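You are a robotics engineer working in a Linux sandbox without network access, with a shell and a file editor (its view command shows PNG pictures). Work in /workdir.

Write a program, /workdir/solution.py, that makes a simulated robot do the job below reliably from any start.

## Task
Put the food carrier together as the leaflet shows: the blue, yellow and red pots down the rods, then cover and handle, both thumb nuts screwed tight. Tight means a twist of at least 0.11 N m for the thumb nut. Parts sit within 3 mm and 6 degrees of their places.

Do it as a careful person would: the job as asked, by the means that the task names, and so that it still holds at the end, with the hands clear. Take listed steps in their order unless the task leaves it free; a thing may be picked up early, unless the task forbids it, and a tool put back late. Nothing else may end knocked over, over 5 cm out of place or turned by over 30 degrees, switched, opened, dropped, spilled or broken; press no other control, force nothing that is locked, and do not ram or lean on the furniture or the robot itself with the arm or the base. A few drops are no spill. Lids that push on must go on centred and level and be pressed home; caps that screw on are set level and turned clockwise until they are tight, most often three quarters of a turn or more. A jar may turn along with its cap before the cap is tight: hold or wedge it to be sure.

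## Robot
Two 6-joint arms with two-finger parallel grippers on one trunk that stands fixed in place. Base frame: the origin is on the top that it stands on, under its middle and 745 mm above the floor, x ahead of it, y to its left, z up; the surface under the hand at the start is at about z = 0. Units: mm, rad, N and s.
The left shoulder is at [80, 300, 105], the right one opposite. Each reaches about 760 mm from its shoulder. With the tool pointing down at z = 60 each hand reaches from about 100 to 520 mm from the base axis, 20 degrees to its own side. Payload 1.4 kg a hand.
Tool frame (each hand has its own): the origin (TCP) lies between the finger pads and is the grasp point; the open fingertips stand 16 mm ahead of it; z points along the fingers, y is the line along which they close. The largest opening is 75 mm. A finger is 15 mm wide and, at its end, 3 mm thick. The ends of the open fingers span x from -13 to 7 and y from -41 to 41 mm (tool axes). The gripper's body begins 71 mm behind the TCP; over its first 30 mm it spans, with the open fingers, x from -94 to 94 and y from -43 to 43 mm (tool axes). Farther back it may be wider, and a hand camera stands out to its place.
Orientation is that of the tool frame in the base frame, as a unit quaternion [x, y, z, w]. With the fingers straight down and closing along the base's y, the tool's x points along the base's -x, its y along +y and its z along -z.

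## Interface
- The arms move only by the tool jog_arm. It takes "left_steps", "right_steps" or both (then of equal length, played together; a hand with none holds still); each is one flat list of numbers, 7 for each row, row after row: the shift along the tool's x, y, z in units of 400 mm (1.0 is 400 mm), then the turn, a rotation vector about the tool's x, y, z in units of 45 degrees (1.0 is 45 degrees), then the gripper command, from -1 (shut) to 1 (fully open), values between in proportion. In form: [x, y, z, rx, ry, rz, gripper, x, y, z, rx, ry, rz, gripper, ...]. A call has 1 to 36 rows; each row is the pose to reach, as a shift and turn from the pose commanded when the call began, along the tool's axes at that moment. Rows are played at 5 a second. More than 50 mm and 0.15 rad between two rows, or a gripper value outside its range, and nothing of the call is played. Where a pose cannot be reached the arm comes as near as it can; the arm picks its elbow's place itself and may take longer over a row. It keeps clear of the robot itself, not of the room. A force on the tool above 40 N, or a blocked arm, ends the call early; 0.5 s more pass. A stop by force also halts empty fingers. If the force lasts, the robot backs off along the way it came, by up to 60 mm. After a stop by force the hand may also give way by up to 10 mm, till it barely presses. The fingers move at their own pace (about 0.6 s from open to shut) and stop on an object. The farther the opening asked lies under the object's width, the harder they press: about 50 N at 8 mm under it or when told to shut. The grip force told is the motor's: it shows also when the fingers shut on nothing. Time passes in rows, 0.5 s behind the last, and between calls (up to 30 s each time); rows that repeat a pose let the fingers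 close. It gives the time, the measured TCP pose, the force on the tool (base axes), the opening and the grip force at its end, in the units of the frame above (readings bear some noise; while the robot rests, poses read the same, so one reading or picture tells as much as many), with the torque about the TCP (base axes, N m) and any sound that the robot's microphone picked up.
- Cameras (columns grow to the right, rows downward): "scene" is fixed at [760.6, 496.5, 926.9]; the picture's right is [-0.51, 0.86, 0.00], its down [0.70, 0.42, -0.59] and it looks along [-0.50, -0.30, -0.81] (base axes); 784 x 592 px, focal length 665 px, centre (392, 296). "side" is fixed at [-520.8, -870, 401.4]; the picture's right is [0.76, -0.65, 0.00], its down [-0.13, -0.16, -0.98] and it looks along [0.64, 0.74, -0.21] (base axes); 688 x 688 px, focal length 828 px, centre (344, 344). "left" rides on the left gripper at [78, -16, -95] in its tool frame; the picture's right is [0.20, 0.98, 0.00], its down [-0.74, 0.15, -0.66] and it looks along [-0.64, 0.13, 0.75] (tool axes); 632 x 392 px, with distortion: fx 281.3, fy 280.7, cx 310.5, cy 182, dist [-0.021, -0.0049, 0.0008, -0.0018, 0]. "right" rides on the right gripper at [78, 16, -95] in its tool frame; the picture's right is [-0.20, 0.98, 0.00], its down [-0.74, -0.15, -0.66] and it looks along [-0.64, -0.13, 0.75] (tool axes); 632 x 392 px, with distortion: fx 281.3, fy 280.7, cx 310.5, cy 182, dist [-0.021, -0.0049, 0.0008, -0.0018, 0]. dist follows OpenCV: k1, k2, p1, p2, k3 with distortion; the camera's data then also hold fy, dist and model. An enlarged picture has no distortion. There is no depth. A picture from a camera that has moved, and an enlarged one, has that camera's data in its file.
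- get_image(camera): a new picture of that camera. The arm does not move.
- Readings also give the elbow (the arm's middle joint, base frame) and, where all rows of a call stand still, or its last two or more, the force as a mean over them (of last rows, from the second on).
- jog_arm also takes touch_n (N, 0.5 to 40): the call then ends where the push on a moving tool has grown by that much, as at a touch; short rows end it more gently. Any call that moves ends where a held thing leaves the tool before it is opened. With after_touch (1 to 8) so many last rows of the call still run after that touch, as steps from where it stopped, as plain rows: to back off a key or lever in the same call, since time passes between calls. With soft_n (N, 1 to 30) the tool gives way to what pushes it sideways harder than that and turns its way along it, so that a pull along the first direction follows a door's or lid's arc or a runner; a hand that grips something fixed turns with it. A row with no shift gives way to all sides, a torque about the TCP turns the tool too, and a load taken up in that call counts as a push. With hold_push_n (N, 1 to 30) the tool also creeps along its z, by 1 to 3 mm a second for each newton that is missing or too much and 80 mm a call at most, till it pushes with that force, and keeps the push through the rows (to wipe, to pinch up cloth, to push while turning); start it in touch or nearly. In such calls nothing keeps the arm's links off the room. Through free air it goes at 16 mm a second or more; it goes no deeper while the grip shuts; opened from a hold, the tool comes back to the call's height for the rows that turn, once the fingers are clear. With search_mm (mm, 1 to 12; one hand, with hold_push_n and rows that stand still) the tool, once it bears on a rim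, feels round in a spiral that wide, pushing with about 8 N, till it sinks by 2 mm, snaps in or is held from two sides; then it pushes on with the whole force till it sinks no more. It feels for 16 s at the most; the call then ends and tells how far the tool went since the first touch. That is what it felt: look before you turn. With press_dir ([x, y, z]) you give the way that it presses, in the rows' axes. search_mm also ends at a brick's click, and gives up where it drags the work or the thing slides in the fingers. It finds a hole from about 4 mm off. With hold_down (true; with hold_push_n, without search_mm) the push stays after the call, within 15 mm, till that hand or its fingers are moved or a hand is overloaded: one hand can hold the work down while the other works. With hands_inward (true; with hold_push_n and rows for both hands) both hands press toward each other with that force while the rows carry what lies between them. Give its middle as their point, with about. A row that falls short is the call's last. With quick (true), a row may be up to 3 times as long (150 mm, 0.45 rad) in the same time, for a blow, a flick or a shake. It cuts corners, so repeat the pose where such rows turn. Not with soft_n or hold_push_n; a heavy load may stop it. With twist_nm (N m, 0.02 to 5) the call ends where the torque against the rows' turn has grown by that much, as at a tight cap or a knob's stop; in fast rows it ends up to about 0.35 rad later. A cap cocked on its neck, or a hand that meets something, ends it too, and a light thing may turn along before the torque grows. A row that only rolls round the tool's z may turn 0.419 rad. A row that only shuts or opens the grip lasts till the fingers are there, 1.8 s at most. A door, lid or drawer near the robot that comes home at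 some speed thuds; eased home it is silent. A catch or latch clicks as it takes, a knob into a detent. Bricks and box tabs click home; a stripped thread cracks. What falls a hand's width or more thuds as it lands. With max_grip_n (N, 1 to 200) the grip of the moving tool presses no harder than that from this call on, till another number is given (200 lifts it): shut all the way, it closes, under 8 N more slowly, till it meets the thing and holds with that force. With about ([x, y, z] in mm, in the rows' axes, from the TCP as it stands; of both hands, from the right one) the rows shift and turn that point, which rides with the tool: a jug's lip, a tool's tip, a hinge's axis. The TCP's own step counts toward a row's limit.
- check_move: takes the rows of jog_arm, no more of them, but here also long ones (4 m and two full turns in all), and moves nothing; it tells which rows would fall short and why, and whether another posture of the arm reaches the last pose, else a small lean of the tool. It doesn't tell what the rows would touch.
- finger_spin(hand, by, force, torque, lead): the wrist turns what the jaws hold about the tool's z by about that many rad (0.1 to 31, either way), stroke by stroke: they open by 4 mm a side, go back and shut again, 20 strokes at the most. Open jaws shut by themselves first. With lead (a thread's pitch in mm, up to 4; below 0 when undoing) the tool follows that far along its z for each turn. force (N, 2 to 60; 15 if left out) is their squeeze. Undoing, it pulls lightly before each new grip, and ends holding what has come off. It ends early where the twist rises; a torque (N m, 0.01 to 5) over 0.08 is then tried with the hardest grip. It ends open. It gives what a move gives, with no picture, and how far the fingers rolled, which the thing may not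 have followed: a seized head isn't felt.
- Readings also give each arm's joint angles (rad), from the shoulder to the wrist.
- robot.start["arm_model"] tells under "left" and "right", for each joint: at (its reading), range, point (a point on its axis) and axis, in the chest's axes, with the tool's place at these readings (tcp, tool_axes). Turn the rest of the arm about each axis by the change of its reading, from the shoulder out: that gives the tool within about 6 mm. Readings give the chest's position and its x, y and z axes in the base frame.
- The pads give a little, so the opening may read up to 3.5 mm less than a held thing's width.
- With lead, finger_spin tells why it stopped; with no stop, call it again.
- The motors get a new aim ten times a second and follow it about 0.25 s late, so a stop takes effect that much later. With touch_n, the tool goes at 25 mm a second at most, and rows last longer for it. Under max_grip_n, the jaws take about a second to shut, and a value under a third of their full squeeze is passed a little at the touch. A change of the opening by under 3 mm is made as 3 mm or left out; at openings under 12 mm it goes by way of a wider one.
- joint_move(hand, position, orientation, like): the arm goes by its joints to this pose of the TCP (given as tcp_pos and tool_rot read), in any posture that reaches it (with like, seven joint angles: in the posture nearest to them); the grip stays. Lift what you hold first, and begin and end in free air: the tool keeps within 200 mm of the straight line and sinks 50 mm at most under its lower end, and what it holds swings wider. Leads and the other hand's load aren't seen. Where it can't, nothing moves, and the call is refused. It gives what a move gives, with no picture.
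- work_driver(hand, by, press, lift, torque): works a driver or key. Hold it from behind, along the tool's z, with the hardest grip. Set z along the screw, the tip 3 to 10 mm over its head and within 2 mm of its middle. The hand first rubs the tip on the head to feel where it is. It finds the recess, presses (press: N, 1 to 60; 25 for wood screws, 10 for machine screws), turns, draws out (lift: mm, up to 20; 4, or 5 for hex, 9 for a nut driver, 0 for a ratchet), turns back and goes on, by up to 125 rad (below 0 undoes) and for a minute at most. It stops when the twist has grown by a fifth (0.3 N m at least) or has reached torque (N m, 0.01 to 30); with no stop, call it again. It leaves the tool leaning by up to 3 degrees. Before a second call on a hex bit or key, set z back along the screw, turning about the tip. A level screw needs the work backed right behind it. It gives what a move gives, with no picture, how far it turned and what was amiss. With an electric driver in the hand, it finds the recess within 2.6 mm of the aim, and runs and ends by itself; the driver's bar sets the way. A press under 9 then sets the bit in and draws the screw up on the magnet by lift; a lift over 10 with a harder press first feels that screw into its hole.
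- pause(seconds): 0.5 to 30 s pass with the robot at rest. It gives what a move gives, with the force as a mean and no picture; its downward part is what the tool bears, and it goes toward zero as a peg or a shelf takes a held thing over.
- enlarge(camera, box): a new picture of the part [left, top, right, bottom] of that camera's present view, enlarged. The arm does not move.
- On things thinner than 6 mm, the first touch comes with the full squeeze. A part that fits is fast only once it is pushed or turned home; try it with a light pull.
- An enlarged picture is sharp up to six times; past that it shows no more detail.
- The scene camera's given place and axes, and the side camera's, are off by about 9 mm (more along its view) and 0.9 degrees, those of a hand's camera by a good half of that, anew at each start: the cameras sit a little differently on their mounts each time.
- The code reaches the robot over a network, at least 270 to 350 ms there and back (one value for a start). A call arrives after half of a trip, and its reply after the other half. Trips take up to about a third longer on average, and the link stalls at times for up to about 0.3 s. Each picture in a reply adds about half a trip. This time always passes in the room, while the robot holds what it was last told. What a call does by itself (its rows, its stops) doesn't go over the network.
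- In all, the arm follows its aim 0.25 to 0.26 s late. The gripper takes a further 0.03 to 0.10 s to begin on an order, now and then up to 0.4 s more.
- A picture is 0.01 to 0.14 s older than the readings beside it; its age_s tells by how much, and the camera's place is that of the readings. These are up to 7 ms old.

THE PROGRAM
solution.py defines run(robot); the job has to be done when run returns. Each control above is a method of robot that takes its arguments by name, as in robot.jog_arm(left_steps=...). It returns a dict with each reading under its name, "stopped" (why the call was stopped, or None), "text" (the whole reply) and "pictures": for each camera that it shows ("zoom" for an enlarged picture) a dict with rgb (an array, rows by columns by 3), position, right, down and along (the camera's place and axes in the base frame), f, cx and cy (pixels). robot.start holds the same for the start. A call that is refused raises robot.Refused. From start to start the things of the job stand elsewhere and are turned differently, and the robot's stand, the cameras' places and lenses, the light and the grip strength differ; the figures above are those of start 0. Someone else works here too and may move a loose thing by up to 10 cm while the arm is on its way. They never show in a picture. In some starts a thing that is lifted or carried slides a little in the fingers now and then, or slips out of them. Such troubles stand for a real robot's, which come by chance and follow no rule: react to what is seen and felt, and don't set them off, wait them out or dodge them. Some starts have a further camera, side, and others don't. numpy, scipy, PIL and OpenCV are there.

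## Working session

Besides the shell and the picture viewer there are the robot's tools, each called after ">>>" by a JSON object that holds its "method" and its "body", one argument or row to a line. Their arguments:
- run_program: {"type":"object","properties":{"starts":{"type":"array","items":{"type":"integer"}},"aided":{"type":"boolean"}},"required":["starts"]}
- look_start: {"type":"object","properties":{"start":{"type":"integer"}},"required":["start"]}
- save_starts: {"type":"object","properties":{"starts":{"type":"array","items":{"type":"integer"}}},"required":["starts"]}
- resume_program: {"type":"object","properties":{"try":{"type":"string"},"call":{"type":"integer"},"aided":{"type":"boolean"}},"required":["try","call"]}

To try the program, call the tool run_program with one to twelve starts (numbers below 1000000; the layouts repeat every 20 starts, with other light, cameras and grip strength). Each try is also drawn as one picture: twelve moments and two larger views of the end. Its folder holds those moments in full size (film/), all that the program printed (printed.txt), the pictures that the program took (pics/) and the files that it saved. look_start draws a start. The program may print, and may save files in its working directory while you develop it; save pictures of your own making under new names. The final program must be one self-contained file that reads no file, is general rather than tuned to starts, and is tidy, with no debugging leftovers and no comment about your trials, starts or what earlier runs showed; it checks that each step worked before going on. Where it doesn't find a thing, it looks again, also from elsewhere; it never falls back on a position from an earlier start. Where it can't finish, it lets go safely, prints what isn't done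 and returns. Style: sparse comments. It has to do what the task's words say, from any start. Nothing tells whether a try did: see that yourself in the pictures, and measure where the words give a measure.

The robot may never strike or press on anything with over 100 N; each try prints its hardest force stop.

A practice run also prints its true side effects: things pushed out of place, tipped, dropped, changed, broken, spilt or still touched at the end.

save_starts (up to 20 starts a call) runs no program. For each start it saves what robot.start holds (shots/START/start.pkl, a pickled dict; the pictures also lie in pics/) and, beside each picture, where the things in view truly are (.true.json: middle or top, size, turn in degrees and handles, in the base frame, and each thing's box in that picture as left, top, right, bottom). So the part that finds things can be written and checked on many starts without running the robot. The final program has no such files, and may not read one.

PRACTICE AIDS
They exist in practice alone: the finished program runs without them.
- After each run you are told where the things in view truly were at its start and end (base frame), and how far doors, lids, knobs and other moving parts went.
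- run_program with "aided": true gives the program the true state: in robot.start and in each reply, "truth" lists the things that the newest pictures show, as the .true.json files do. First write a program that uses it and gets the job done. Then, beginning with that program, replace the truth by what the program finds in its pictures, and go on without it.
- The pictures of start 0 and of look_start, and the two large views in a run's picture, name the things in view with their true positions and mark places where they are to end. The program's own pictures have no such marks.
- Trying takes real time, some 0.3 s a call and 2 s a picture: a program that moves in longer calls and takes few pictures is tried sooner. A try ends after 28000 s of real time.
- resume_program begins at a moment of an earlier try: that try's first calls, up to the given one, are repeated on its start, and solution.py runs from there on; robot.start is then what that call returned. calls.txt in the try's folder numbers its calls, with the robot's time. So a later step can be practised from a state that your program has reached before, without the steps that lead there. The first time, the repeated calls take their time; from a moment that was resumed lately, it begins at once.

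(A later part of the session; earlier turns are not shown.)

```bash
cd /workdir && cat src/e_cell.py src/f_find.py
```

```text
# ---------------------------------------------------- seeing and travelling

DOWN = np.diag([-1.0, 1.0, -1.0])
TRUNK = np.array([[0, 0, 900, 60.0], [60, 300, 170, 60], [60, -300, 170, 60]])
PARKED = np.array([[0.25, -0.5, 1.75, 1.2, 0, 0], [0.25, -0.5, 2.2, 0.7, 0, 0], [-0.2, -0.5, 1.75, 1.2, 0, 0]])

# How far things may move unseen.
NUDGED = spread(8, 0, 0, 0.08)
TOUCHED = spread(0.6, 0, 0, 0.008)
SLID = spread(3, 3, 0.06, 0.06)
SPUN = spread(1.2, 1.2, 0.01, 0.1)
SEATED = spread(0.5, 0.4, 0.003, 0.007)


def tool_axes(heading, pitch, lean=0.0):
    """Fingers down, then pitched toward a heading and leant about it."""
    return rz(heading) @ rx(lean) @ ry(-pitch) @ DOWN


def around(points, margin):
    return np.vstack([points + margin * d for d in np.vstack([np.eye(3), -np.eye(3)])])


def slid_to(T, eye, z):
    """A pose moved along the line of sight to a height."""
    ray = T[:3, 3] - eye
    return shifted(T, ray * (z - T[2, 3]) / ray[2])


def rim_distance(tray, points):
    """How far points lie outside the crest of a tray's rim."""
    return (np.abs((points[..., :2] - tray[:2, 3]) @ tray[:2, :2]) - TRAY_HALF + 4).max(-1)


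def post_distance(balls, posts):
    out = np.hypot(*(balls[:, None, :2] - posts[:, :2]).T).T - posts[:, 3]
    above = balls[:, 2:3] - posts[:, 2]
    distance = np.where((out > 0) & (above > 0), np.hypot(out, above), np.maximum(out, above))
    return (distance - balls[:, 3:]).min()


class Cell:
    """The robot, the parts and what is believed about them."""

    def __init__(self, robot):
        self.robot, self.belief = robot, Belief()
        self.random = np.random.default_rng(0)
        self.arms = {hand: Arm(robot, self.belief, hand) for hand in SIDE}
        self.lens = Lens(robot.start["pictures"]["scene"])
        slop = both(self.lens.T) @ spread(5, 9, 0.01, 0.01) @ both(self.lens.T).T
        self.scene = Node(self.belief, None, self.lens.T, slop)
        self.frame = Part(self.belief, "frame", FRAME, 0.0, 0.0)
        self.pots = [Part(self.belief, "pot", POT, 2.5, 6.0) for _ in range(3)]
        self.cover = Part(self.belief, "cover", COVER, 1.5, 123.6)
        self.handle = Part(self.belief, "handle", HANDLE, 1.0, 137.4)
        self.nuts = [Part(self.belief, which + " thumb nut", NUT, 0.4, 146.7, end)
                     for which, end in (("first", 1), ("second", -1))]
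        self.parts = [self.frame, *self.pots, self.cover, self.handle, *self.nuts]
        self.stack = [self.frame]
        self.far_edge = math.inf
        self.trays_seen = []

    @property
    def trays(self):
        """The trays' poses. They are kept as the scene camera saw them, so they improve along with its own."""
        seen = [slid_to(self.scene.T @ T, self.scene.T[:3, 3], 0.0) for T in self.trays_seen]
        return [pose(T[:3, 3], rz(yaw_of(T))) for T in seen]

    def floor_at(self, point):
        return TRAY_FLOOR * any(rim_distance(tray, point) < 0 for tray in self.trays)

    def other(self, arm):
        return self.arms[OTHER[arm.hand]]

    def eye(self, arm):
        """The camera node and lens of an arm, or of the scene camera for None."""
        camera, lens = (arm.camera, arm.lens) if arm else (self.scene, self.lens)
        lens.T = camera.T
        return camera, lens

    def picture(self, arm, points=None):
        """A view, enlarged around the points if any are given; None if they are out of sight."""
        lens = self.eye(arm)[1]
        low, high = np.zeros(2), lens.size.astype(float)
        if points is not None:
            uv, depth = lens.project(points)
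            uv = np.clip(uv[depth > 20], 0, lens.size)
            if not len(uv) or np.ptp(uv, axis=0).min() < 4:
                return None
            half = lens.size * np.clip(((np.ptp(uv, axis=0) + 12) / lens.size).max(), 1 / 6, 1) / 2
            middle = np.clip((uv.min(0) + uv.max(0)) / 2, half, lens.size - half)
            low, high = middle - half, middle + half
        box = [int(round(x)) for x in (*low, *high)]
        pic = self.robot.enlarge(camera=arm.hand if arm else "scene", box=box)["pictures"]["zoom"]
        if arm:
            arm.follow(inverse(arm.hand, camera_pose(pic) @ inv(arm.mount)))
        return View(pic)

    def screens(self, but=(), arms=None):
        """The solids of the arms and of all parts but some."""
        blocks = [b for p in self.parts if p.known and p not in but for b in p.shape.blocks(p.T)]
        return blocks + [b for a in (self.arms.values() if arms is None else arms) for b in a.blocks(a.q, a.opening)]

    def aim(self, view, arm, but):
        camera = self.eye(arm)[0]
        view.T, view.blocks = camera.T, self.screens(but)
        view.blocks = [(T, planes) for T, planes in view.blocks
                       if (planes[:, :3] @ at(inv(T), view.T[:3, 3]) + planes[:, 3]).max() > 0]
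        return camera

    def sight(self, view, arm, part, slop=None):
        """Fits a part in a view and takes that in; slop is how far it may have moved. Returns a good trace or None."""
        if view is None:
            return None
        camera = self.aim(view, arm, [part])
        T, _, cov = self.belief.relate(part, camera)
        trace = lock(view, part.shape, T, cov)
        if trace.share < 0.25 and not (part is self.frame and trace.weight.sum() > 15):
            return None
        if slop is not None and trace.share > 0.4 and (trace.quality() < 0.68 or trace.surprise > 4):
            moved = lock(view, part.shape, T, cov + slop)
            if moved.quality() > max(0.66, trace.quality() + (0.04 if trace.surprise < 4 else -0.01)):
                (self.frame if part.parent is self.frame else part).loosen(slop)
                for mover in {arm} ^ {part.parent}:
                    if isinstance(mover, Arm):
                        mover.loosen()
                trace = moved
        if trace.quality() < GOOD or trace.surprise > 6:
            return None
        self.belief.update(part, camera, trace)
        return trace

    def sight_carrier(self, view, arm):
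        """Fits the upper parts of the carrier and its frame; the first that shows may have been nudged."""
        seen = False
        for part in dict.fromkeys([*self.stack[:-3:-1], self.frame]):
            may_move = not seen and (part is not self.frame or len(self.stack) == 1)
            seen |= bool(self.sight(view, arm, part, NUDGED if may_move else None))
        return seen

    def outline(self, parts, margin):
        return around(np.vstack([at(p.T, p.shape.rows[::3, :3]) for p in parts]), margin)

    def look(self, arm, parts, slop=None, margin=8.0):
        """Takes one picture of some parts and returns those that were seen in it."""
        doubt = max(math.sqrt(np.trace(self.belief.relate(p, self.eye(arm)[0])[2][:3, :3])) for p in parts)
        view = self.picture(arm, self.outline(parts, margin + 1.5 * doubt))
        return [p for p in parts if self.sight(view, arm, p, slop)]

    def look_at_fingers(self, arm):
        """Finds where the hand's camera sits, from the fingertips in its picture."""
        shape = fingertip_shape(arm.opening)
        view = self.picture(arm, at(arm.T, brick((-15, 15), (-58, 58), (-26, 34))))
        view.T = arm.camera.T
        T, _, cov = self.belief.relate(arm, arm.camera)
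        trace = lock(view, shape, T, cov)
        if trace.quality() > 0.68 and trace.surprise < 5:
            self.belief.update(arm, arm.camera, trace)
            return True
        return False

    def posts(self, but=()):
        rows = [TRUNK]
        for part in self.parts:
            if part.known and part not in but and not isinstance(part.parent, Arm):
                if tilt_of(part.T) < 0.3:
                    rows.append(placed(part.T, part.shape.posts))
                else:
                    rows.append(placed(part.T, part.shape.balls) + np.outer(part.shape.balls[:, 3], [0, 0, 1, 0]))
        return np.vstack(rows)

    def gauge(self, arm, opening, load=None, but=(), beside=None):
        """A function of posture: the room (mm) around an arm and its load, given as (shape, pose in the tool).
        beside lists the postures of the other arm that count."""
        posts, trays, other = self.posts(but), self.trays, self.other(arm)
        neighbours = [b for q in ([other.q] if beside is None else beside) for b in other.balls(q, other.opening)]
        if other.load and beside is None:
            neighbours.append(placed(other.load.T, other.load.shape.balls))
        neighbours = np.vstack(neighbours + [[[0, 0, 1e4, 10]]])
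        neighbours = neighbours[(neighbours[:, 3] > 9) | (np.arange(len(neighbours)) % 8 == 0)]
        unseen = max([p.shape.posts[:, 2].max() for p in self.parts if not p.known], default=0)
        strays = np.array([(x + r + 17, y) for x, y, _, r in self.posts() if x + r + 17 > self.far_edge]).reshape(-1, 2)

        def room(q):
            hand, limbs = arm.balls(q, opening)
            if load:
                hand = np.vstack([hand, placed(arm.tool(q) @ load[1], load[0].balls)])
            every = np.vstack([hand, limbs])
            x, z, r = every[:, 0], every[:, 2], every[:, 3]
            apart = (cdist(every[:, :3], neighbours[:, :3]) - r[:, None] - neighbours[:, 3]).min()
            folded = (cdist(hand[:, :3], limbs[:7, :3]) - hand[:, 3:] - limbs[:7, 3]).min()
            ground = z + 2 * (r < 15)
            ground[:len(hand)] -= unseen
            for out in (rim_distance(tray, every) for tray in trays):
                ground = np.minimum(ground - TRAY_FLOOR * (out < 0), np.hypot(out, z - TRAY_RIM + 6) - 7)
            bays = strays[:, 0] - 2 * np.maximum(np.abs(every[:, 1:2] - strays[:, 1]) - 60, 0)
            wall = bays.max(1, initial=self.far_edge) + 0.45 * z
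            return min(post_distance(hand, posts), post_distance(limbs, posts[len(TRUNK):]) if len(posts) > 3 else 99,
                       (ground - r).min(), (wall - x - r).min(), apart - 45, folded - 10)
        return room

    def travel(self, arm, goal, grip=None):
        """Takes an arm and its load to a posture along a free path."""
        if slack(goal) < 0:
            raise Trouble(f"the {arm.hand} arm cannot reach")
        load = (arm.load.shape, arm.load.local) if arm.load else None
        room, start = self.gauge(arm, grip or arm.opening, load), arm.q
        at_start, at_goal = room(start), room(goal)

        def free(corners, wanted):
            rows = np.array(arm.pace(corners, 12.0))
            need = np.minimum(wanted, np.minimum(at_start - 1 + 100 * np.abs(rows - start).max(1),
                                                 at_goal - 1 + 100 * np.abs(rows - goal).max(1)))
            return all(room(rows[k]) > need[k] for k in self.random.permutation(len(rows)))

        def detour(share, size):
            lift = size * abs(self.random.normal()) * np.array([0, -1, 0, 0.5, 0, 0])
            q = start + share * (goal - start) + lift + 0.4 * size * self.random.normal(size=6)
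            return np.clip(q, JOINT_LOW + 0.06, np.minimum(JOINT_HIGH - 0.06, [9, 9, 2.25, 9, 9, 9]))

        ways = [[start, detour(self.random.uniform(0, 0.4), s), detour(self.random.uniform(0.6, 1), s), goal]
                for s in np.linspace(0.05, 0.7, 400)]
        ways.sort(key=lambda way: (np.abs(np.diff(way, axis=0)) @ [3, 3, 3, 1.5, 1.5, 1]).sum())
        for wanted in (30.0, 15.0):
            for way in [[start, goal]] + ways:
                if free(way, wanted):
                    return arm.play(arm.pace(way, 28.0), grip=grip)
        raise Trouble(f"no free path for the {arm.hand} arm")

    def park(self, arm, spot=None):
        """Draws an arm back to where it hides little of a spot, by default the carrier's, from the scene camera."""
        spot = self.frame.T[:2, 3] if spot is None else spot
        points = at(pose([*spot, 0]), brick(*[(-90, -30, 30, 90)] * 2, (0, 60, 120)))
        rests = PARKED * [SIDE[arm.hand], 1, 1, 1, 1, 1]
        rest = rests[np.argmin([hidden(points, self.scene.T[:3, 3], arm.blocks(q, FULL_OPENING)).mean() + 0.1 * k
                                for k, q in enumerate(rests)])]
        if np.abs(arm.q - rest).max() > 0.1:
            self.travel(arm, rest)

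    def vantage(self, arm, points, distance, elevation, blocks, beside=None, worth=None):
        """A posture from which the arm's camera has a clear view of the points, or None."""
        target = np.mean(points, 0)
        room = self.gauge(arm, arm.opening, beside=beside)
        ahead = math.atan2(*(target - arm.seat[:3, 3])[1::-1])
        best, found = (-math.inf, None), 0
        for _ in range(2500):
            heading, steep = ahead + self.random.uniform(-1.4, 1.4), max(0.3, elevation + 0.25 * self.random.normal())
            far = distance * self.random.uniform(0.9, 1.4)
            R = rz(heading) @ ry(steep + math.pi / 2) @ rz(math.pi / 2 + self.random.uniform(-0.5, 0.5))
            C = pose(target - far * R[:, 2], R @ rx(-self.random.uniform(0.15, 0.3)))
            q = arm.solve(C @ inv(arm.camera.local))
            if slack(q) < 0.12 or q[2] > 2.25 or room(q) < 30:
                continue
            arm.lens.T = C
            seen = arm.lens.shows(points, 15) & ~hidden(points, C[:3, 3], blocks + arm.blocks(q, arm.opening)[:4])
            if seen.mean() < 0.35:
                continue
            score = (4 * seen.mean() - abs(steep - elevation) - far / distance - 0.15 * np.abs(q - arm.q).sum()
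                     + (worth(C) if worth else 0))
            best, found = max(best, (score, q), key=lambda b: b[0]), found + 1
            if found >= 80:
                break
        return best[1]


# ----------------------------------------------------------- finding things

TABLE = np.array([360.0, 0.0]), (240, 750)


def tint_of(trace):
    """A measure of the hue of a pot's wall: highest for blue, lowest for red."""
    eye = at(inv(trace.T), trace.view.T[:3, 3])
    wall = np.array(drum(0, 60.3, 16, 25, 72))
    r, g, b = colour(trace, wall[wall[:, :2] @ unit(eye[:2]) > 48])
    return (g - b) / (r - b) if b < 0.62 * r else 1 + b / r


def plausible(trace):
    """Whether a fit is fair and the colours inside it agree with its shape."""
    if trace.quality() < 0.52 or trace.share < 0.45 or not trace.whole():
        return False
    if trace.shape is COVER:
        return colour(trace, drum(0, 12.2, 19, 24)).sum() < 0.6 * colour(trace, drum(0, 35, 9.5, 9.5)).sum()
    if trace.shape is NUT:
        faces = colour(trace, drum(0, 10, 4.5, 16.3, 16)), colour(trace, drum(0, 13.2, 9, 12, 24))
        blue = [b / r for r, _, b in faces if r > 1]
        return bool(blue) and max(blue) < 0.82 and min(blue) < 0.38
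    return True


def rest_of(shape, T):
    """Which of its rests a shape is nearest to."""
    return int(np.argmin([abs(tilt_of(T) - tilt_of(rest)) for rest, _ in shape.rests]))


def lying(part, T, doubt=60.0):
    """Starts a part's estimate afresh: at rest on a top, within doubt of T."""
    rise, tilt = (4.0, 0.07) if part.fallen else (1.0 if part.seat else 0.3, 0.002)
    part.restart(None, T, spread(doubt, rise, tilt, 0 if part.shape is NUT and abs(T[2, 2]) > 0.7 else 0.55))


def matches(cell, view, camera, part, middle, extent, count, *guesses):
    """The plausible fits of a missing part in a view, in any rest that it may have, best first."""
    traces, before = [], part.local
    floor = cell.floor_at(middle) if part.fallen else part.floor
    for rest, yaws in part.shape.rests[:None if part.fallen else 1]:
        guesses += tuple(candidates(view, part.shape, rest, yaws, np.r_[middle, floor], extent, count))
    for T in guesses:
        lying(part, T)
        cov = cell.belief.relate(part, camera)[2]
        traces.append(respun(fit(view, part.shape, T, T, cov, 8.0 if part.fallen and not part.end else 4.0), T, cov))
        traces[-1].start = T
    lying(part, before)
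    # An upturned nut shows nearly all the edges of an upright one, but not the other way round.
    return sorted(filter(plausible, traces), key=lambda trace: -trace.quality() - 0.07 * (trace.T[2, 2] < -0.7))


def discover(cell, arm, missing, middle, extent):
    """Searches one camera's picture of a region for missing parts; returns spots that need a closer look."""
    corners = np.array(brick(*[(c - e - 60, c, c + e + 60) for c, e in zip(middle, extent)], (0, 60)))
    view = cell.picture(arm, corners if max(extent) < 300 else None)
    if view is None:
        return []
    for part in cell.parts:
        if arm and part.known and part.shape is POT and not part.parent and norm(part.T[:2, 3] - middle) < 200:
            cell.sight(view, arm, part)
    camera, leads = cell.aim(view, arm, ()), []
    finds = [trace for probe in {p.shape: p for p in missing if not p.known}.values()
             for trace in matches(cell, view, camera, probe, middle, extent, 8)]
    for find in sorted(finds, key=lambda trace: -trace.quality()):
        wanted = [p for p in missing if not p.known and p.shape is find.shape]
        T = slid_to(camera.T @ inv(view.T) @ find.T, camera.T[:3, 3], find.start[2, 3])
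        inside = placed(T, find.shape.posts) * [1, 1, 0, 0]
        if not wanted or post_distance(inside[:1] if wanted[0].fallen else inside, cell.posts()) < 0:
            continue
        close = cell.picture(arm, around(at(T, find.shape.rows[::3, :3]), 14))
        if close is None:
            continue
        cell.aim(close, arm, ())
        centre = at(T, find.shape.rows[:, :3].mean(0))[:2]
        level = pose(T[:3, 3], rz(drift(T, find.start)[5]) @ find.start[:3, :3])
        for trace in matches(cell, close, camera, wanted[0], centre, (35, 35), 2, level)[:1]:
            if trace.quality() < 0.66:
                leads.append(centre)
                continue
            tint = tint_of(trace) if trace.shape is POT else 0.0
            part = min(wanted, key=lambda p: abs(p.tint - tint))
            lying(part, trace.start)
            cell.belief.update(part, camera, trace)
            part.known, part.tint = True, part.tint or tint
    return leads[:2]


def go_and_see(cell, middle, extent):
    """Takes the nearer free hand to where its camera overlooks a region; returns that arm or None."""
    points = at(pose([*middle, 20]), 0.7 * np.array(brick(*[(-e, 0, e) for e in extent], (0, 20))))
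    for arm in sorted(cell.arms.values(), key=lambda a: abs(a.seat[1, 3] - middle[1])):
        q = None if arm.load else cell.vantage(arm, points, 170 + extent[0], 1.0, cell.screens((), []), beside=[])
        if q is not None:
            cell.park(cell.other(arm))
            cell.travel(arm, q)
            cell.look_at_fingers(arm)
            return arm
    return None


def survey(cell, wanted):
    """Looks for missing parts, first near their last places, with the scene camera and then with the hands."""
    near, leads = wanted[0].T[:2, 3], []
    for spot, region in [(near, (near, (150, 150)))] * (len(wanted) == 1) + [((360, y), TABLE) for y in (-250, 100)]:
        for arm in cell.arms.values():
            cell.park(arm, spot)
        leads += [p for p in discover(cell, None, wanted, *region) if all(norm(p - q) > 30 for q in leads)]
        if all(p.known for p in wanted):
            return
    patches = [near] + sorted((np.array([x, y]) for x in (400, 220) for y in range(-480, 641, 160)), key=lambda p: norm(p - near))
    while leads or patches:
        middle, extent = (leads.pop(0), (60, 60)) if leads else (patches.pop(0), (130, 130))
        arm = go_and_see(cell, middle, extent)
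        if arm:
            leads += discover(cell, arm, wanted, middle, extent) * (extent[0] > 60)
        if all(p.known for p in wanted):
            return
    raise Trouble("cannot find the " + ", ".join(p.name for p in wanted if not p.known))


def find_trays(cell):
    """Takes for trays the best outlines that have parts on them and none across their rims."""
    view = cell.picture(None)
    cell.aim(view, None, ())
    loose = [p for p in cell.parts if p is not cell.frame]
    cov = spread(30, 6, 0.015, 0.1)
    traces = [fit(view, TRAY, T, T, cov, 8.0) for T in candidates(view, TRAY, *TRAY.rests[0], np.r_[TABLE[0], 0], TABLE[1], 24)]
    for trace in sorted(traces, key=lambda t: -t.quality()):
        T = slid_to(trace.T, view.T[:3, 3], 0.0)
        out = [rim_distance(T, placed(p.T, p.shape.posts)) for p in loose]
        held = [p for p, d in zip(loose, out) if d.max() < 0]
        if trace.quality() > 0.5 and held and all(d.max() < 0 or d.min() > 60 for d in out):
            cell.trays_seen.append(inv(view.T) @ T)
            loose = [p for p in loose if p not in held]


def take_stock(cell):
    """Finds everything, tells the pots apart and notes how far the table is free."""
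    for arm in cell.arms.values():
        arm.play(arm.pace([arm.q, arm.q + [0, -0.25, 0, 0.1, 0, 0]], 20.0))
    cell.far_edge = max(arm.T[0, 3] for arm in cell.arms.values()) + 80
    survey(cell, cell.parts)
    cell.far_edge = max(p.T[0, 3] + p.shape.posts[0, 3] for p in cell.parts) + 30
    cell.pots.sort(key=lambda pot: -pot.tint)
    for k, (pot, name) in enumerate(zip(cell.pots, ("blue pot", "yellow pot", "red pot"))):
        pot.name, pot.seat = name, 6.0 + 40 * k
    for arm in cell.arms.values():
        cell.park(arm)
    find_trays(cell)


def inspect(cell, arm, part):
    """Looks at a loose part from close by, searching for it anew if it has gone."""
    for _ in range(3):
        if not part.known:
            survey(cell, [part])
        points = at(part.T, part.shape.rows[::6, :3])
        points = points[points[:, 2] >= np.percentile(points[:, 2], 20)]
        q = cell.vantage(arm, points, 330 if part.shape is FRAME else 230, 0.9, cell.screens([part], [cell.other(arm)]))
        if q is None:
            break
        cell.travel(arm, q)
        cell.look_at_fingers(arm)
        if not part.fallen and cell.look(arm, [part], NUDGED):
            return
        part.known, before = False, part.T
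        discover(cell, arm, [part], before[:2, 3], (120, 120))
        if part.known and gap(part.T, before)[0] < 40:
            cell.look(None, [part])
            return
    raise Trouble(f"cannot get a close look at the {part.name}")


def find_carrier(cell):
    """Finds the frame again together with what sits on it."""
    for arm in cell.arms.values():
        cell.park(arm)
    frame, before = cell.frame, cell.frame.T
    riders = [p for p in cell.parts if p.known and frame in (p, p.parent)]
    frame.shape = joined(cell.stack)
    for part in riders:
        part.known = False
    try:
        survey(cell, [frame])
    finally:
        frame.shape = FRAME
        if not frame.known:
            frame.restart(None, before, NUDGED + spread(0, 0.3, 0.002, 0))
        for part in riders:
            part.known = True
    frame.local = frame.local @ pose(R=rz(math.pi * round(wrap(yaw_of(before) - yaw_of(frame.T)) / math.pi)))
    frame.loosen(TOUCHED)
```

```bash
cd /workdir && cat src/g_hold.py src/h_mount.py
```

```text
# ------------------------------------------------------- taking and placing

# For each kind of part: finger opening to take it, width when held, height of the mouths of its holes.
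OPENING = {POT: 26.0, COVER: 46.0, HANDLE: 36.0, NUT: 42.0}
WIDTH = {POT: 4.3, COVER: 22.8, HANDLE: 16.6, NUT: 24.3}
MOUTH = {POT: 27.3, COVER: 6.1, HANDLE: 0.0, NUT: 0.0}
HOVER = ROD_TOP + 18
RODS = -1


def holding(point, R, depth, aside=0.0):
    """The tool pose with axes R whose pads meet at a point that lies depth ahead of the TCP."""
    return pose(np.array(point) - R @ [aside, 0, depth], R)


def nut_grasp(heading, pitch):
    return holding([0, 0, 11], tool_axes(heading, pitch), 16 - (9 - 8 * math.sin(pitch)) / math.cos(pitch))


def grasps(shape, rest):
    """Tool poses in the frame of a part that lies in one of its rests, each with how much it is liked."""
    if shape is POT:
        return [(holding(rz(spot) @ [59, 0, 31], tool_axes(spot + turn_by, pitch), 8),
                 -0.25 * abs(math.cos(spot)) - 0.3 * abs(pitch - 0.4))
                for spot in degrees(50, 131, 10) for turn_by in (math.pi / 2, -math.pi / 2) for pitch in degrees(10, 46, 5)]
    if shape is COVER:
        return [(holding([0, 0, 23], tool_axes(heading, pitch), 7), -0.3 * pitch)
                for heading in degrees(0, 180, 10) for pitch in degrees(10, 41, 5)]
    if shape is HANDLE and rest == 0:
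        return [(holding([0, 0, 45.2], tool_axes(0, pitch, lean), 3), -0.3 * math.hypot(pitch - 0.2, lean))
                for pitch in degrees(-10, 41, 5) for lean in degrees(-40, 41, 5)]
    if shape is HANDLE:
        return [(holding([0, 0, 45.2], tool_axes(0, pitch, lean), 11), -0.3 * abs(pitch - 0.2))
                for pitch in degrees(0, 31, 5) for lean in np.r_[degrees(65, 91, 5), -degrees(65, 91, 5)]]
    if rest == 0:
        return [(nut_grasp(0, pitch), -0.2 * pitch) for pitch in degrees(15, 46, 5)]
    if rest == 1:
        by_faces = [(holding([0, 0, 8], rx(k * math.pi / 2) @ ry(math.pi / 2 - 0.45), 11), -0.1) for k in (1, -1)]
        return by_faces + [(holding([0, 0, 10.5], tool_axes(0, pitch), 11), -0.05 * abs(pitch - 0.8))
                           for pitch in degrees(-135, 136, 5)]
    return [(holding([0, 0, 10.5], tool_axes(0, math.pi + pitch), 12.5, 0.8 + 5 * math.sin(pitch)), 0.0)
            for pitch in degrees(-35, 46, 5)]


def spins(shape):
    """The turns about its axis that leave a shape the same."""
    return degrees(0, 360, 15 if shape is NUT else 180)


def backed(T, distance):
    return T @ pose([0, 0, -distance])


def on_rods(cell, part, z, spin):
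    return cell.frame.T @ pose([part.end * PITCH, 0, z], rz(spin))


def rating(arm, poses, room):
    """How comfortably an arm passes through some tool poses."""
    postures = []
    for T in poses:
        postures.append(arm.solve(T))
        if slack(postures[-1]) < 0.07 or postures[-1][2] > 2.35:
            return -math.inf
    clear, stretch = min(map(room, postures)), 1.1 - min(q[2] for q in postures)
    return min(*map(slack, postures), 0.3) + 0.04 * min(clear - 10, 0) - 0.2 * max(stretch, 0) if clear > 1 else -math.inf


class Planner:
    """Grasps and ways for one part. A goal is RODS, or the number of a rest in which to put it on a free spot."""

    def __init__(self, cell, part):
        self.cell, self.part = cell, part
        self.rooms, self.rated = {}, {}

    def room(self, arm, opening):
        if (arm, opening) not in self.rooms:
            self.rooms[arm, opening] = self.cell.gauge(arm, opening, but=[self.part], beside=[])
        return self.rooms[arm, opening]

    def spots(self, rest):
        """Level poses at a few free spots for the part in a rest, as near as may be to where both hands reach."""
        cell, margin = self.cell, 35 if self.part.shape is NUT else 12
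        posts, trays, balls = cell.posts([self.part]), cell.trays, placed(rest, self.part.shape.balls)

        def free(T):
            there = placed(T, balls)
            return (post_distance(there * [1, 1, 0, 1], posts) > margin + 20
                    and all((np.abs(rim_distance(tray, there)) > there[:, 3] + margin).all() for tray in trays))

        grid = [np.array([x, y, 0.0]) for x in range(200, 421, 20) for y in range(-300, 501, 20)]
        spots = []
        for p in sorted(grid, key=lambda p: norm(p - [260, 0, 0])):
            if len(spots) < 4 and all(norm(p - spot[0][:3, 3]) > 80 for spot in spots):
                poses = list(filter(free, (pose(p + cell.floor_at(p) * UP, rz(yaw)) for yaw in degrees(0, 360, 15))))
                spots += [poses] * (len(poses) >= 8)
        return spots

    def all_ways(self, goal):
        """Each way as poses of the part from above to its place, with how much it is liked."""
        cell, part = self.cell, self.part
        if goal == RODS:
            return [([on_rods(cell, part, z, spin) for z in np.linspace(HOVER, part.seat, 4)], 0.0) for spin in spins(part.shape)]
        rest, middle = part.shape.rests[goal][0], part.shape.balls[:, :3].mean(0)
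        leans = (0, 0.2, -0.2) if part.shape is NUT and part.fallen else (0,)
        return [([shifted(T, z * UP) @ turned(rest, [0, lean, 0], at(rest, middle)) for z in (50, 0)], -0.5 * abs(lean) - 0.03 * k)
                for k, spot in enumerate(self.spots(rest)) for T in spot for lean in leans]

    def ways(self, arm, G, goal):
        """The ways to a goal that an arm can go with a grasp, with their ratings, best first."""
        key = arm, goal, G.tobytes()
        if key not in self.rated:
            room = self.room(arm, WIDTH[self.part.shape] + 11)
            if goal not in self.rated:
                self.rated[goal] = self.all_ways(goal)
            rated = [(liking + rating(arm, [T @ G for T in way], room), way) for way, liking in self.rated[goal]]
            self.rated[key] = sorted((option for option in rated if option[0] > -math.inf), key=lambda option: -option[0])
        return self.rated[key]

    def step(self, T, arms, goals):
        """The first goal that the part can be taken to from T, with the best arm, spin and grasp; None if there is none."""
        shape, rest = self.part.shape, rest_of(self.part.shape, T)
        picks = []
        for arm, spin, (G, liking) in itertools.product(arms, spins(shape), grasps(shape, rest)):
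            tool = T @ pose(R=rz(spin)) @ G
            if tool[2, 2] < -0.5 and (shape is not NUT or abs(tool[2, 1]) < 0.15 + 0.5 * (rest != 1)):
                score = liking + rating(arm, (shifted(tool, 60 * UP), backed(tool, 60), tool), self.room(arm, OPENING[shape]))
                if score > -math.inf:
                    picks.append((score, arm, spin, G))
        picks.sort(key=lambda pick: -pick[0])
        for goal in goals:
            best = (-math.inf, None)
            for score, arm, spin, G in picks:
                if score + 0.3 > best[0] and self.ways(arm, G, goal):
                    best = max(best, (score + self.ways(arm, G, goal)[0][0], (goal, arm, spin, G)), key=lambda option: option[0])
            if best[1]:
                return best[1]
        return None


def holds(arm, part):
    by_faces = part.shape is NUT and abs(arm.T[:3, 1] @ part.T[:3, 2]) > 0.7
    return abs(arm.opening - (15.0 if by_faces else WIDTH[part.shape])) < 2.8


def check_hold(cell, arm):
    """Measures how the part lies in the hand; False if it cannot be seen there."""
    return any(cell.look(arm, [arm.load], slop, margin) for slop, margin in ((arm.slip(), 8), (6 * arm.slip(), 25)))


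def take(cell, arm, part, spin, G):
    """Grasps and lifts a part."""
    part.local = planned = part.T @ pose(R=rz(spin))
    cell.travel(arm, arm.solve(backed(planned @ G, 60)), OPENING[part.shape])
    for distance in (25, 0, None):
        if not cell.look(arm, [part], NUDGED) and distance is not None or gap(part.T, planned)[0] > 15:
            raise Trouble("it is no longer where it was")
        if distance is not None:
            arm.glide(backed(part.T @ G, distance), 12.0)
    arm.settle(part.T @ G, 1.6)
    arm.set_grip(0.0)
    if not holds(arm, part):
        raise Trouble("the fingers did not close on it")
    part.attach(arm)
    arm.load = part
    sideways = both(arm.T) @ np.diag(np.square([0.5, 2, 0.5, 0.02, 0.02, 0.02])) @ both(arm.T).T
    part.loosen(sideways + (0 if part.shape is NUT else 0.3 * arm.slip()))
    arm.glide(shifted(arm.T, 30 * UP), 10.0)
    if not holds(arm, part) or not check_hold(cell, arm):
        raise Trouble("it did not come up with the hand")


def release(arm, parent, rise):
    part, arm.load = arm.load, None
    part.attach(parent)
    part.loosen(SLID)
    arm.glide(shifted(arm.T, rise * UP), 15.0, grip=WIDTH[part.shape] + 11)


def set_down(cell, arm, goals):
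    """Puts the held part on a free spot, if possible so that it can be taken further from there."""
    part = arm.load
    cell.park(cell.other(arm))
    planner, G = Planner(cell, part), inv(part.local)
    options = [(goal, way) for goal in goals for _, way in planner.ways(arm, G, goal)[:12]]
    if not options:
        raise Trouble(f"there is nowhere to put the {part.name}")

    def landing(goal, way):
        rest = part.shape.rests[goal][0]
        heading = way[1] @ inv(rest)
        return pose([*heading[:2, 3], cell.floor_at(heading[:3, 3])], rz(yaw_of(heading))) @ rest

    goal, way = next((o for o in options if planner.step(landing(*o), cell.arms.values(), range(RODS, o[0]))), options[0])
    cell.travel(arm, arm.solve(way[0] @ G))
    check_hold(cell, arm)
    arm.glide(shifted(way[1], 10 * UP) @ inv(part.local), 10.0)
    arm.glide(shifted(way[1], -2.5 * UP) @ inv(part.local), 3.0, free=False)
    release(arm, None, 50)
    part.floor = cell.floor_at(part.T[:3, 3])
    lying(part, landing(goal, way), 6.0)


def fetch(cell, part):
    """Picks a part up so that it can go on the rods; one that lies badly for that is first set down another way."""
    for _ in range(5):
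        if not part.known:
            survey(cell, [part])
        goals = range(RODS, len(part.shape.rests))
        step = Planner(cell, part).step(part.T, cell.arms.values(), goals)
        arm = step[1] if step else min(cell.arms.values(), key=lambda a: abs(a.seat[1, 3] - part.T[1, 3]))
        cell.park(cell.other(arm))
        inspect(cell, arm, part)
        step = Planner(cell, part).step(part.T, [arm], goals)
        if not step:
            continue
        take(cell, arm, part, *step[2:])
        if step[0] == RODS:
            return
        set_down(cell, arm, goals[1:])
    raise Trouble("there is no way to hold it")


# ------------------------------------------------------------- down the rods

def misfit(cell, part):
    """How far the worst of a part's holes is off its rod, and the heights of the holes over the rods' tips."""
    holes = [[x, 0, MOUTH[part.shape]] for x in ((0,) if part.end else (PITCH, -PITCH))]
    x, y, z = at(inv(cell.frame.T) @ part.T, holes).T
    return np.hypot(np.abs(x) - PITCH, y).max(), z - ROD_TOP


def post_watcher(cell, arm, part, postures):
    """Brings the other hand's camera to where it sees the rods' tips past the working arm; returns that arm or None."""
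    watcher = cell.other(arm)
    points = at(cell.frame.T, [p for k in ((part.end,) if part.end else (1, -1)) for p in
                               drum(k * PITCH, 5, ROD_TOP - 6, ROD_TOP + 1, 4) + drum(k * PITCH, 14, ROD_TOP + 9, ROD_TOP + 18, 6)])
    tool = arm.tool(postures[-1])
    blocks = cell.screens([part], []) + arm.blocks(postures[-1], arm.opening) + part.shape.blocks(tool @ part.local)
    ray = unit(points.mean(0) - (tool @ arm.camera.local)[:3, 3])
    q = cell.vantage(watcher, points, 240, 0.6, blocks, postures, lambda C: -abs(ray @ C[:3, 2]))
    if q is None:
        return None
    cell.travel(watcher, q)
    cell.look_at_fingers(watcher)
    return watcher


def watch(cell, eyes, part):
    """Measures a part and the carrier with several cameras; returns whether the part was seen."""
    rods = at(cell.frame.T, brick((-95, 95), (-25, 25), (ROD_TOP - 45, ROD_TOP + 10)))
    points = np.vstack([rods, cell.outline([part], 8), cell.outline(cell.stack[3:][-1:] or [part], 4)])
    part_seen = carrier_seen = False
    for eye in eyes:
        view = cell.picture(eye, points)
        slop = None if part.parent is cell.frame else eye.slip() if eye is part.parent else SPUN
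        trace = cell.sight(view, eye, part, slop)
        part_seen |= bool(trace and trace.whole())
        carrier_seen |= cell.sight_carrier(view, eye)
    if not carrier_seen:
        find_carrier(cell)
        raise Trouble("the carrier was not where it had been")
    return part_seen


def thread(cell, arm, part):
    """Lowers the held part down the rods onto its seat and lets go; returns the cameras that watched."""
    ways = Planner(cell, part).ways(arm, inv(part.local), RODS) if check_hold(cell, arm) else []
    if not ways:
        part.fallen = True
        set_down(cell, arm, range(len(part.shape.rests)))
        raise Trouble("it cannot go on as it is held")
    spin, level = yaw_of(inv(cell.frame.T) @ ways[0][1][0]), ROD_TOP - MOUTH[part.shape]

    def place(z, aside=(0, 0, 0)):
        return shifted(on_rods(cell, part, z, spin), aside) @ inv(part.local)

    def measure():
        if not watch(cell, eyes, part):
            raise Trouble("it is out of sight")
        return misfit(cell, part)

    cell.park(cell.other(arm))
    cell.travel(arm, arm.solve(place(HOVER)))
    watcher = post_watcher(cell, arm, part, [arm.solve(place(z)) for z in (part.seat, HOVER, level + 5)])
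    eyes = [arm, None] + ([watcher] if watcher else [])
    measure()
    for attempt in range(8):
        aside = rz(2.1 * attempt) @ [1.5 * (attempt > 1), 0, 0]
        for height in (14, 8, 4.5, 3.5, 3.5, 3.5, 3.5, 3.5):
            arm.glide(place(level + height, aside), 6.0)
            off, over = measure()
            if over.max() < 6 and (off < (0.55 if part.end else 0.8) or attempt > 1):
                break
        arm.glide(place(level - 5, aside), 3.0, free=False)
        cell.frame.loosen(TOUCHED)
        part.loosen(spread(0.3, 0.3, 0.005, 0.005))
        off, over = measure()
        if off < 1.8 and over.max() < -2.2:
            break
    else:
        raise Trouble("it does not go over the rods")
    if level - part.seat > 20:
        arm.glide(place(part.seat + 8), 10.0, free=False)
    arm.glide(place(part.seat - 2), 3.0, free=False)
    cell.frame.loosen(4 * TOUCHED)
    release(arm, cell.frame, HOVER - part.seat)
    return eyes


def settled(cell, eyes, part):
    """Checks that a part that has left the hand sits in its place, and from then on takes it to be there."""
    spin = 0.0 if part.end else round(yaw_of(inv(cell.frame.T) @ part.T) / math.pi) * math.pi
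    seat = pose([part.end * PITCH, 0, part.seat], rz(spin))
    part.restart(cell.frame, seat, spread(1.0, 3, 0.04, 0 if part.end else 0.02))
    part.known = watch(cell, eyes, part)
    if part.known and misfit(cell, part)[0] < 2.5 and abs(part.local[2, 3] - part.seat) < 2.5 and tilt_of(part.local) < 0.05 + 4 * part.blur:
        part.restart(cell.frame, seat, spread(0.15, 0.4, 0.003, 0) if part.end else SEATED)
        return True
    part.attach(None)
    part.known, part.fallen = False, True
    return False


def withdraw(arm, opening):
    """Opens the fingers and draws them away as far as the arm can go."""
    arm.set_grip(opening)
    for clear in (backed(arm.T, 40), backed(arm.T, 28), shifted(arm.T, 40 * UP), shifted(arm.T, 15 * UP)):
        with contextlib.suppress(Trouble):
            return arm.glide(clear, 12.0)


def recover(cell):
    """After a mishap: notes what has left the hands, and draws the hands away."""
    reply = cell.robot.pause(seconds=1.0)
    for arm in cell.arms.values():
        arm.hear(reply)
        if arm.load and not holds(arm, arm.load):
            part, arm.load = arm.load, None
            part.attach(None)
            part.known, part.fallen = False, True
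        if arm.load and misfit(cell, arm.load)[0] < 20:
            with contextlib.suppress(Trouble):
                arm.glide(shifted(arm.T, max(HOVER - arm.load.T[2, 3], 0) * UP), 10.0, free=False)
        if not arm.load and (arm.grip == 0 or cell.gauge(arm, arm.opening)(arm.q) < 25):
            withdraw(arm, arm.grip or min(arm.opening + 11, FULL_OPENING))


def mount(cell, part):
    """Puts a part on the rods, starting over after each mishap."""
    for _ in range(9):
        try:
            if not part.known and part.T[2, 3] > part.seat - 10 and misfit(cell, part)[0] < 8 and settled(cell, [None], part):
                return
            if not isinstance(part.parent, Arm):
                fetch(cell, part)
            if settled(cell, thread(cell, part.parent, part), part):
                return
            raise Trouble("it has not come to rest in its place")
        except Trouble as trouble:
            print(f"{part.name}: {trouble}")
            recover(cell)
    raise Trouble(f"the {part.name} is not in its place")
```

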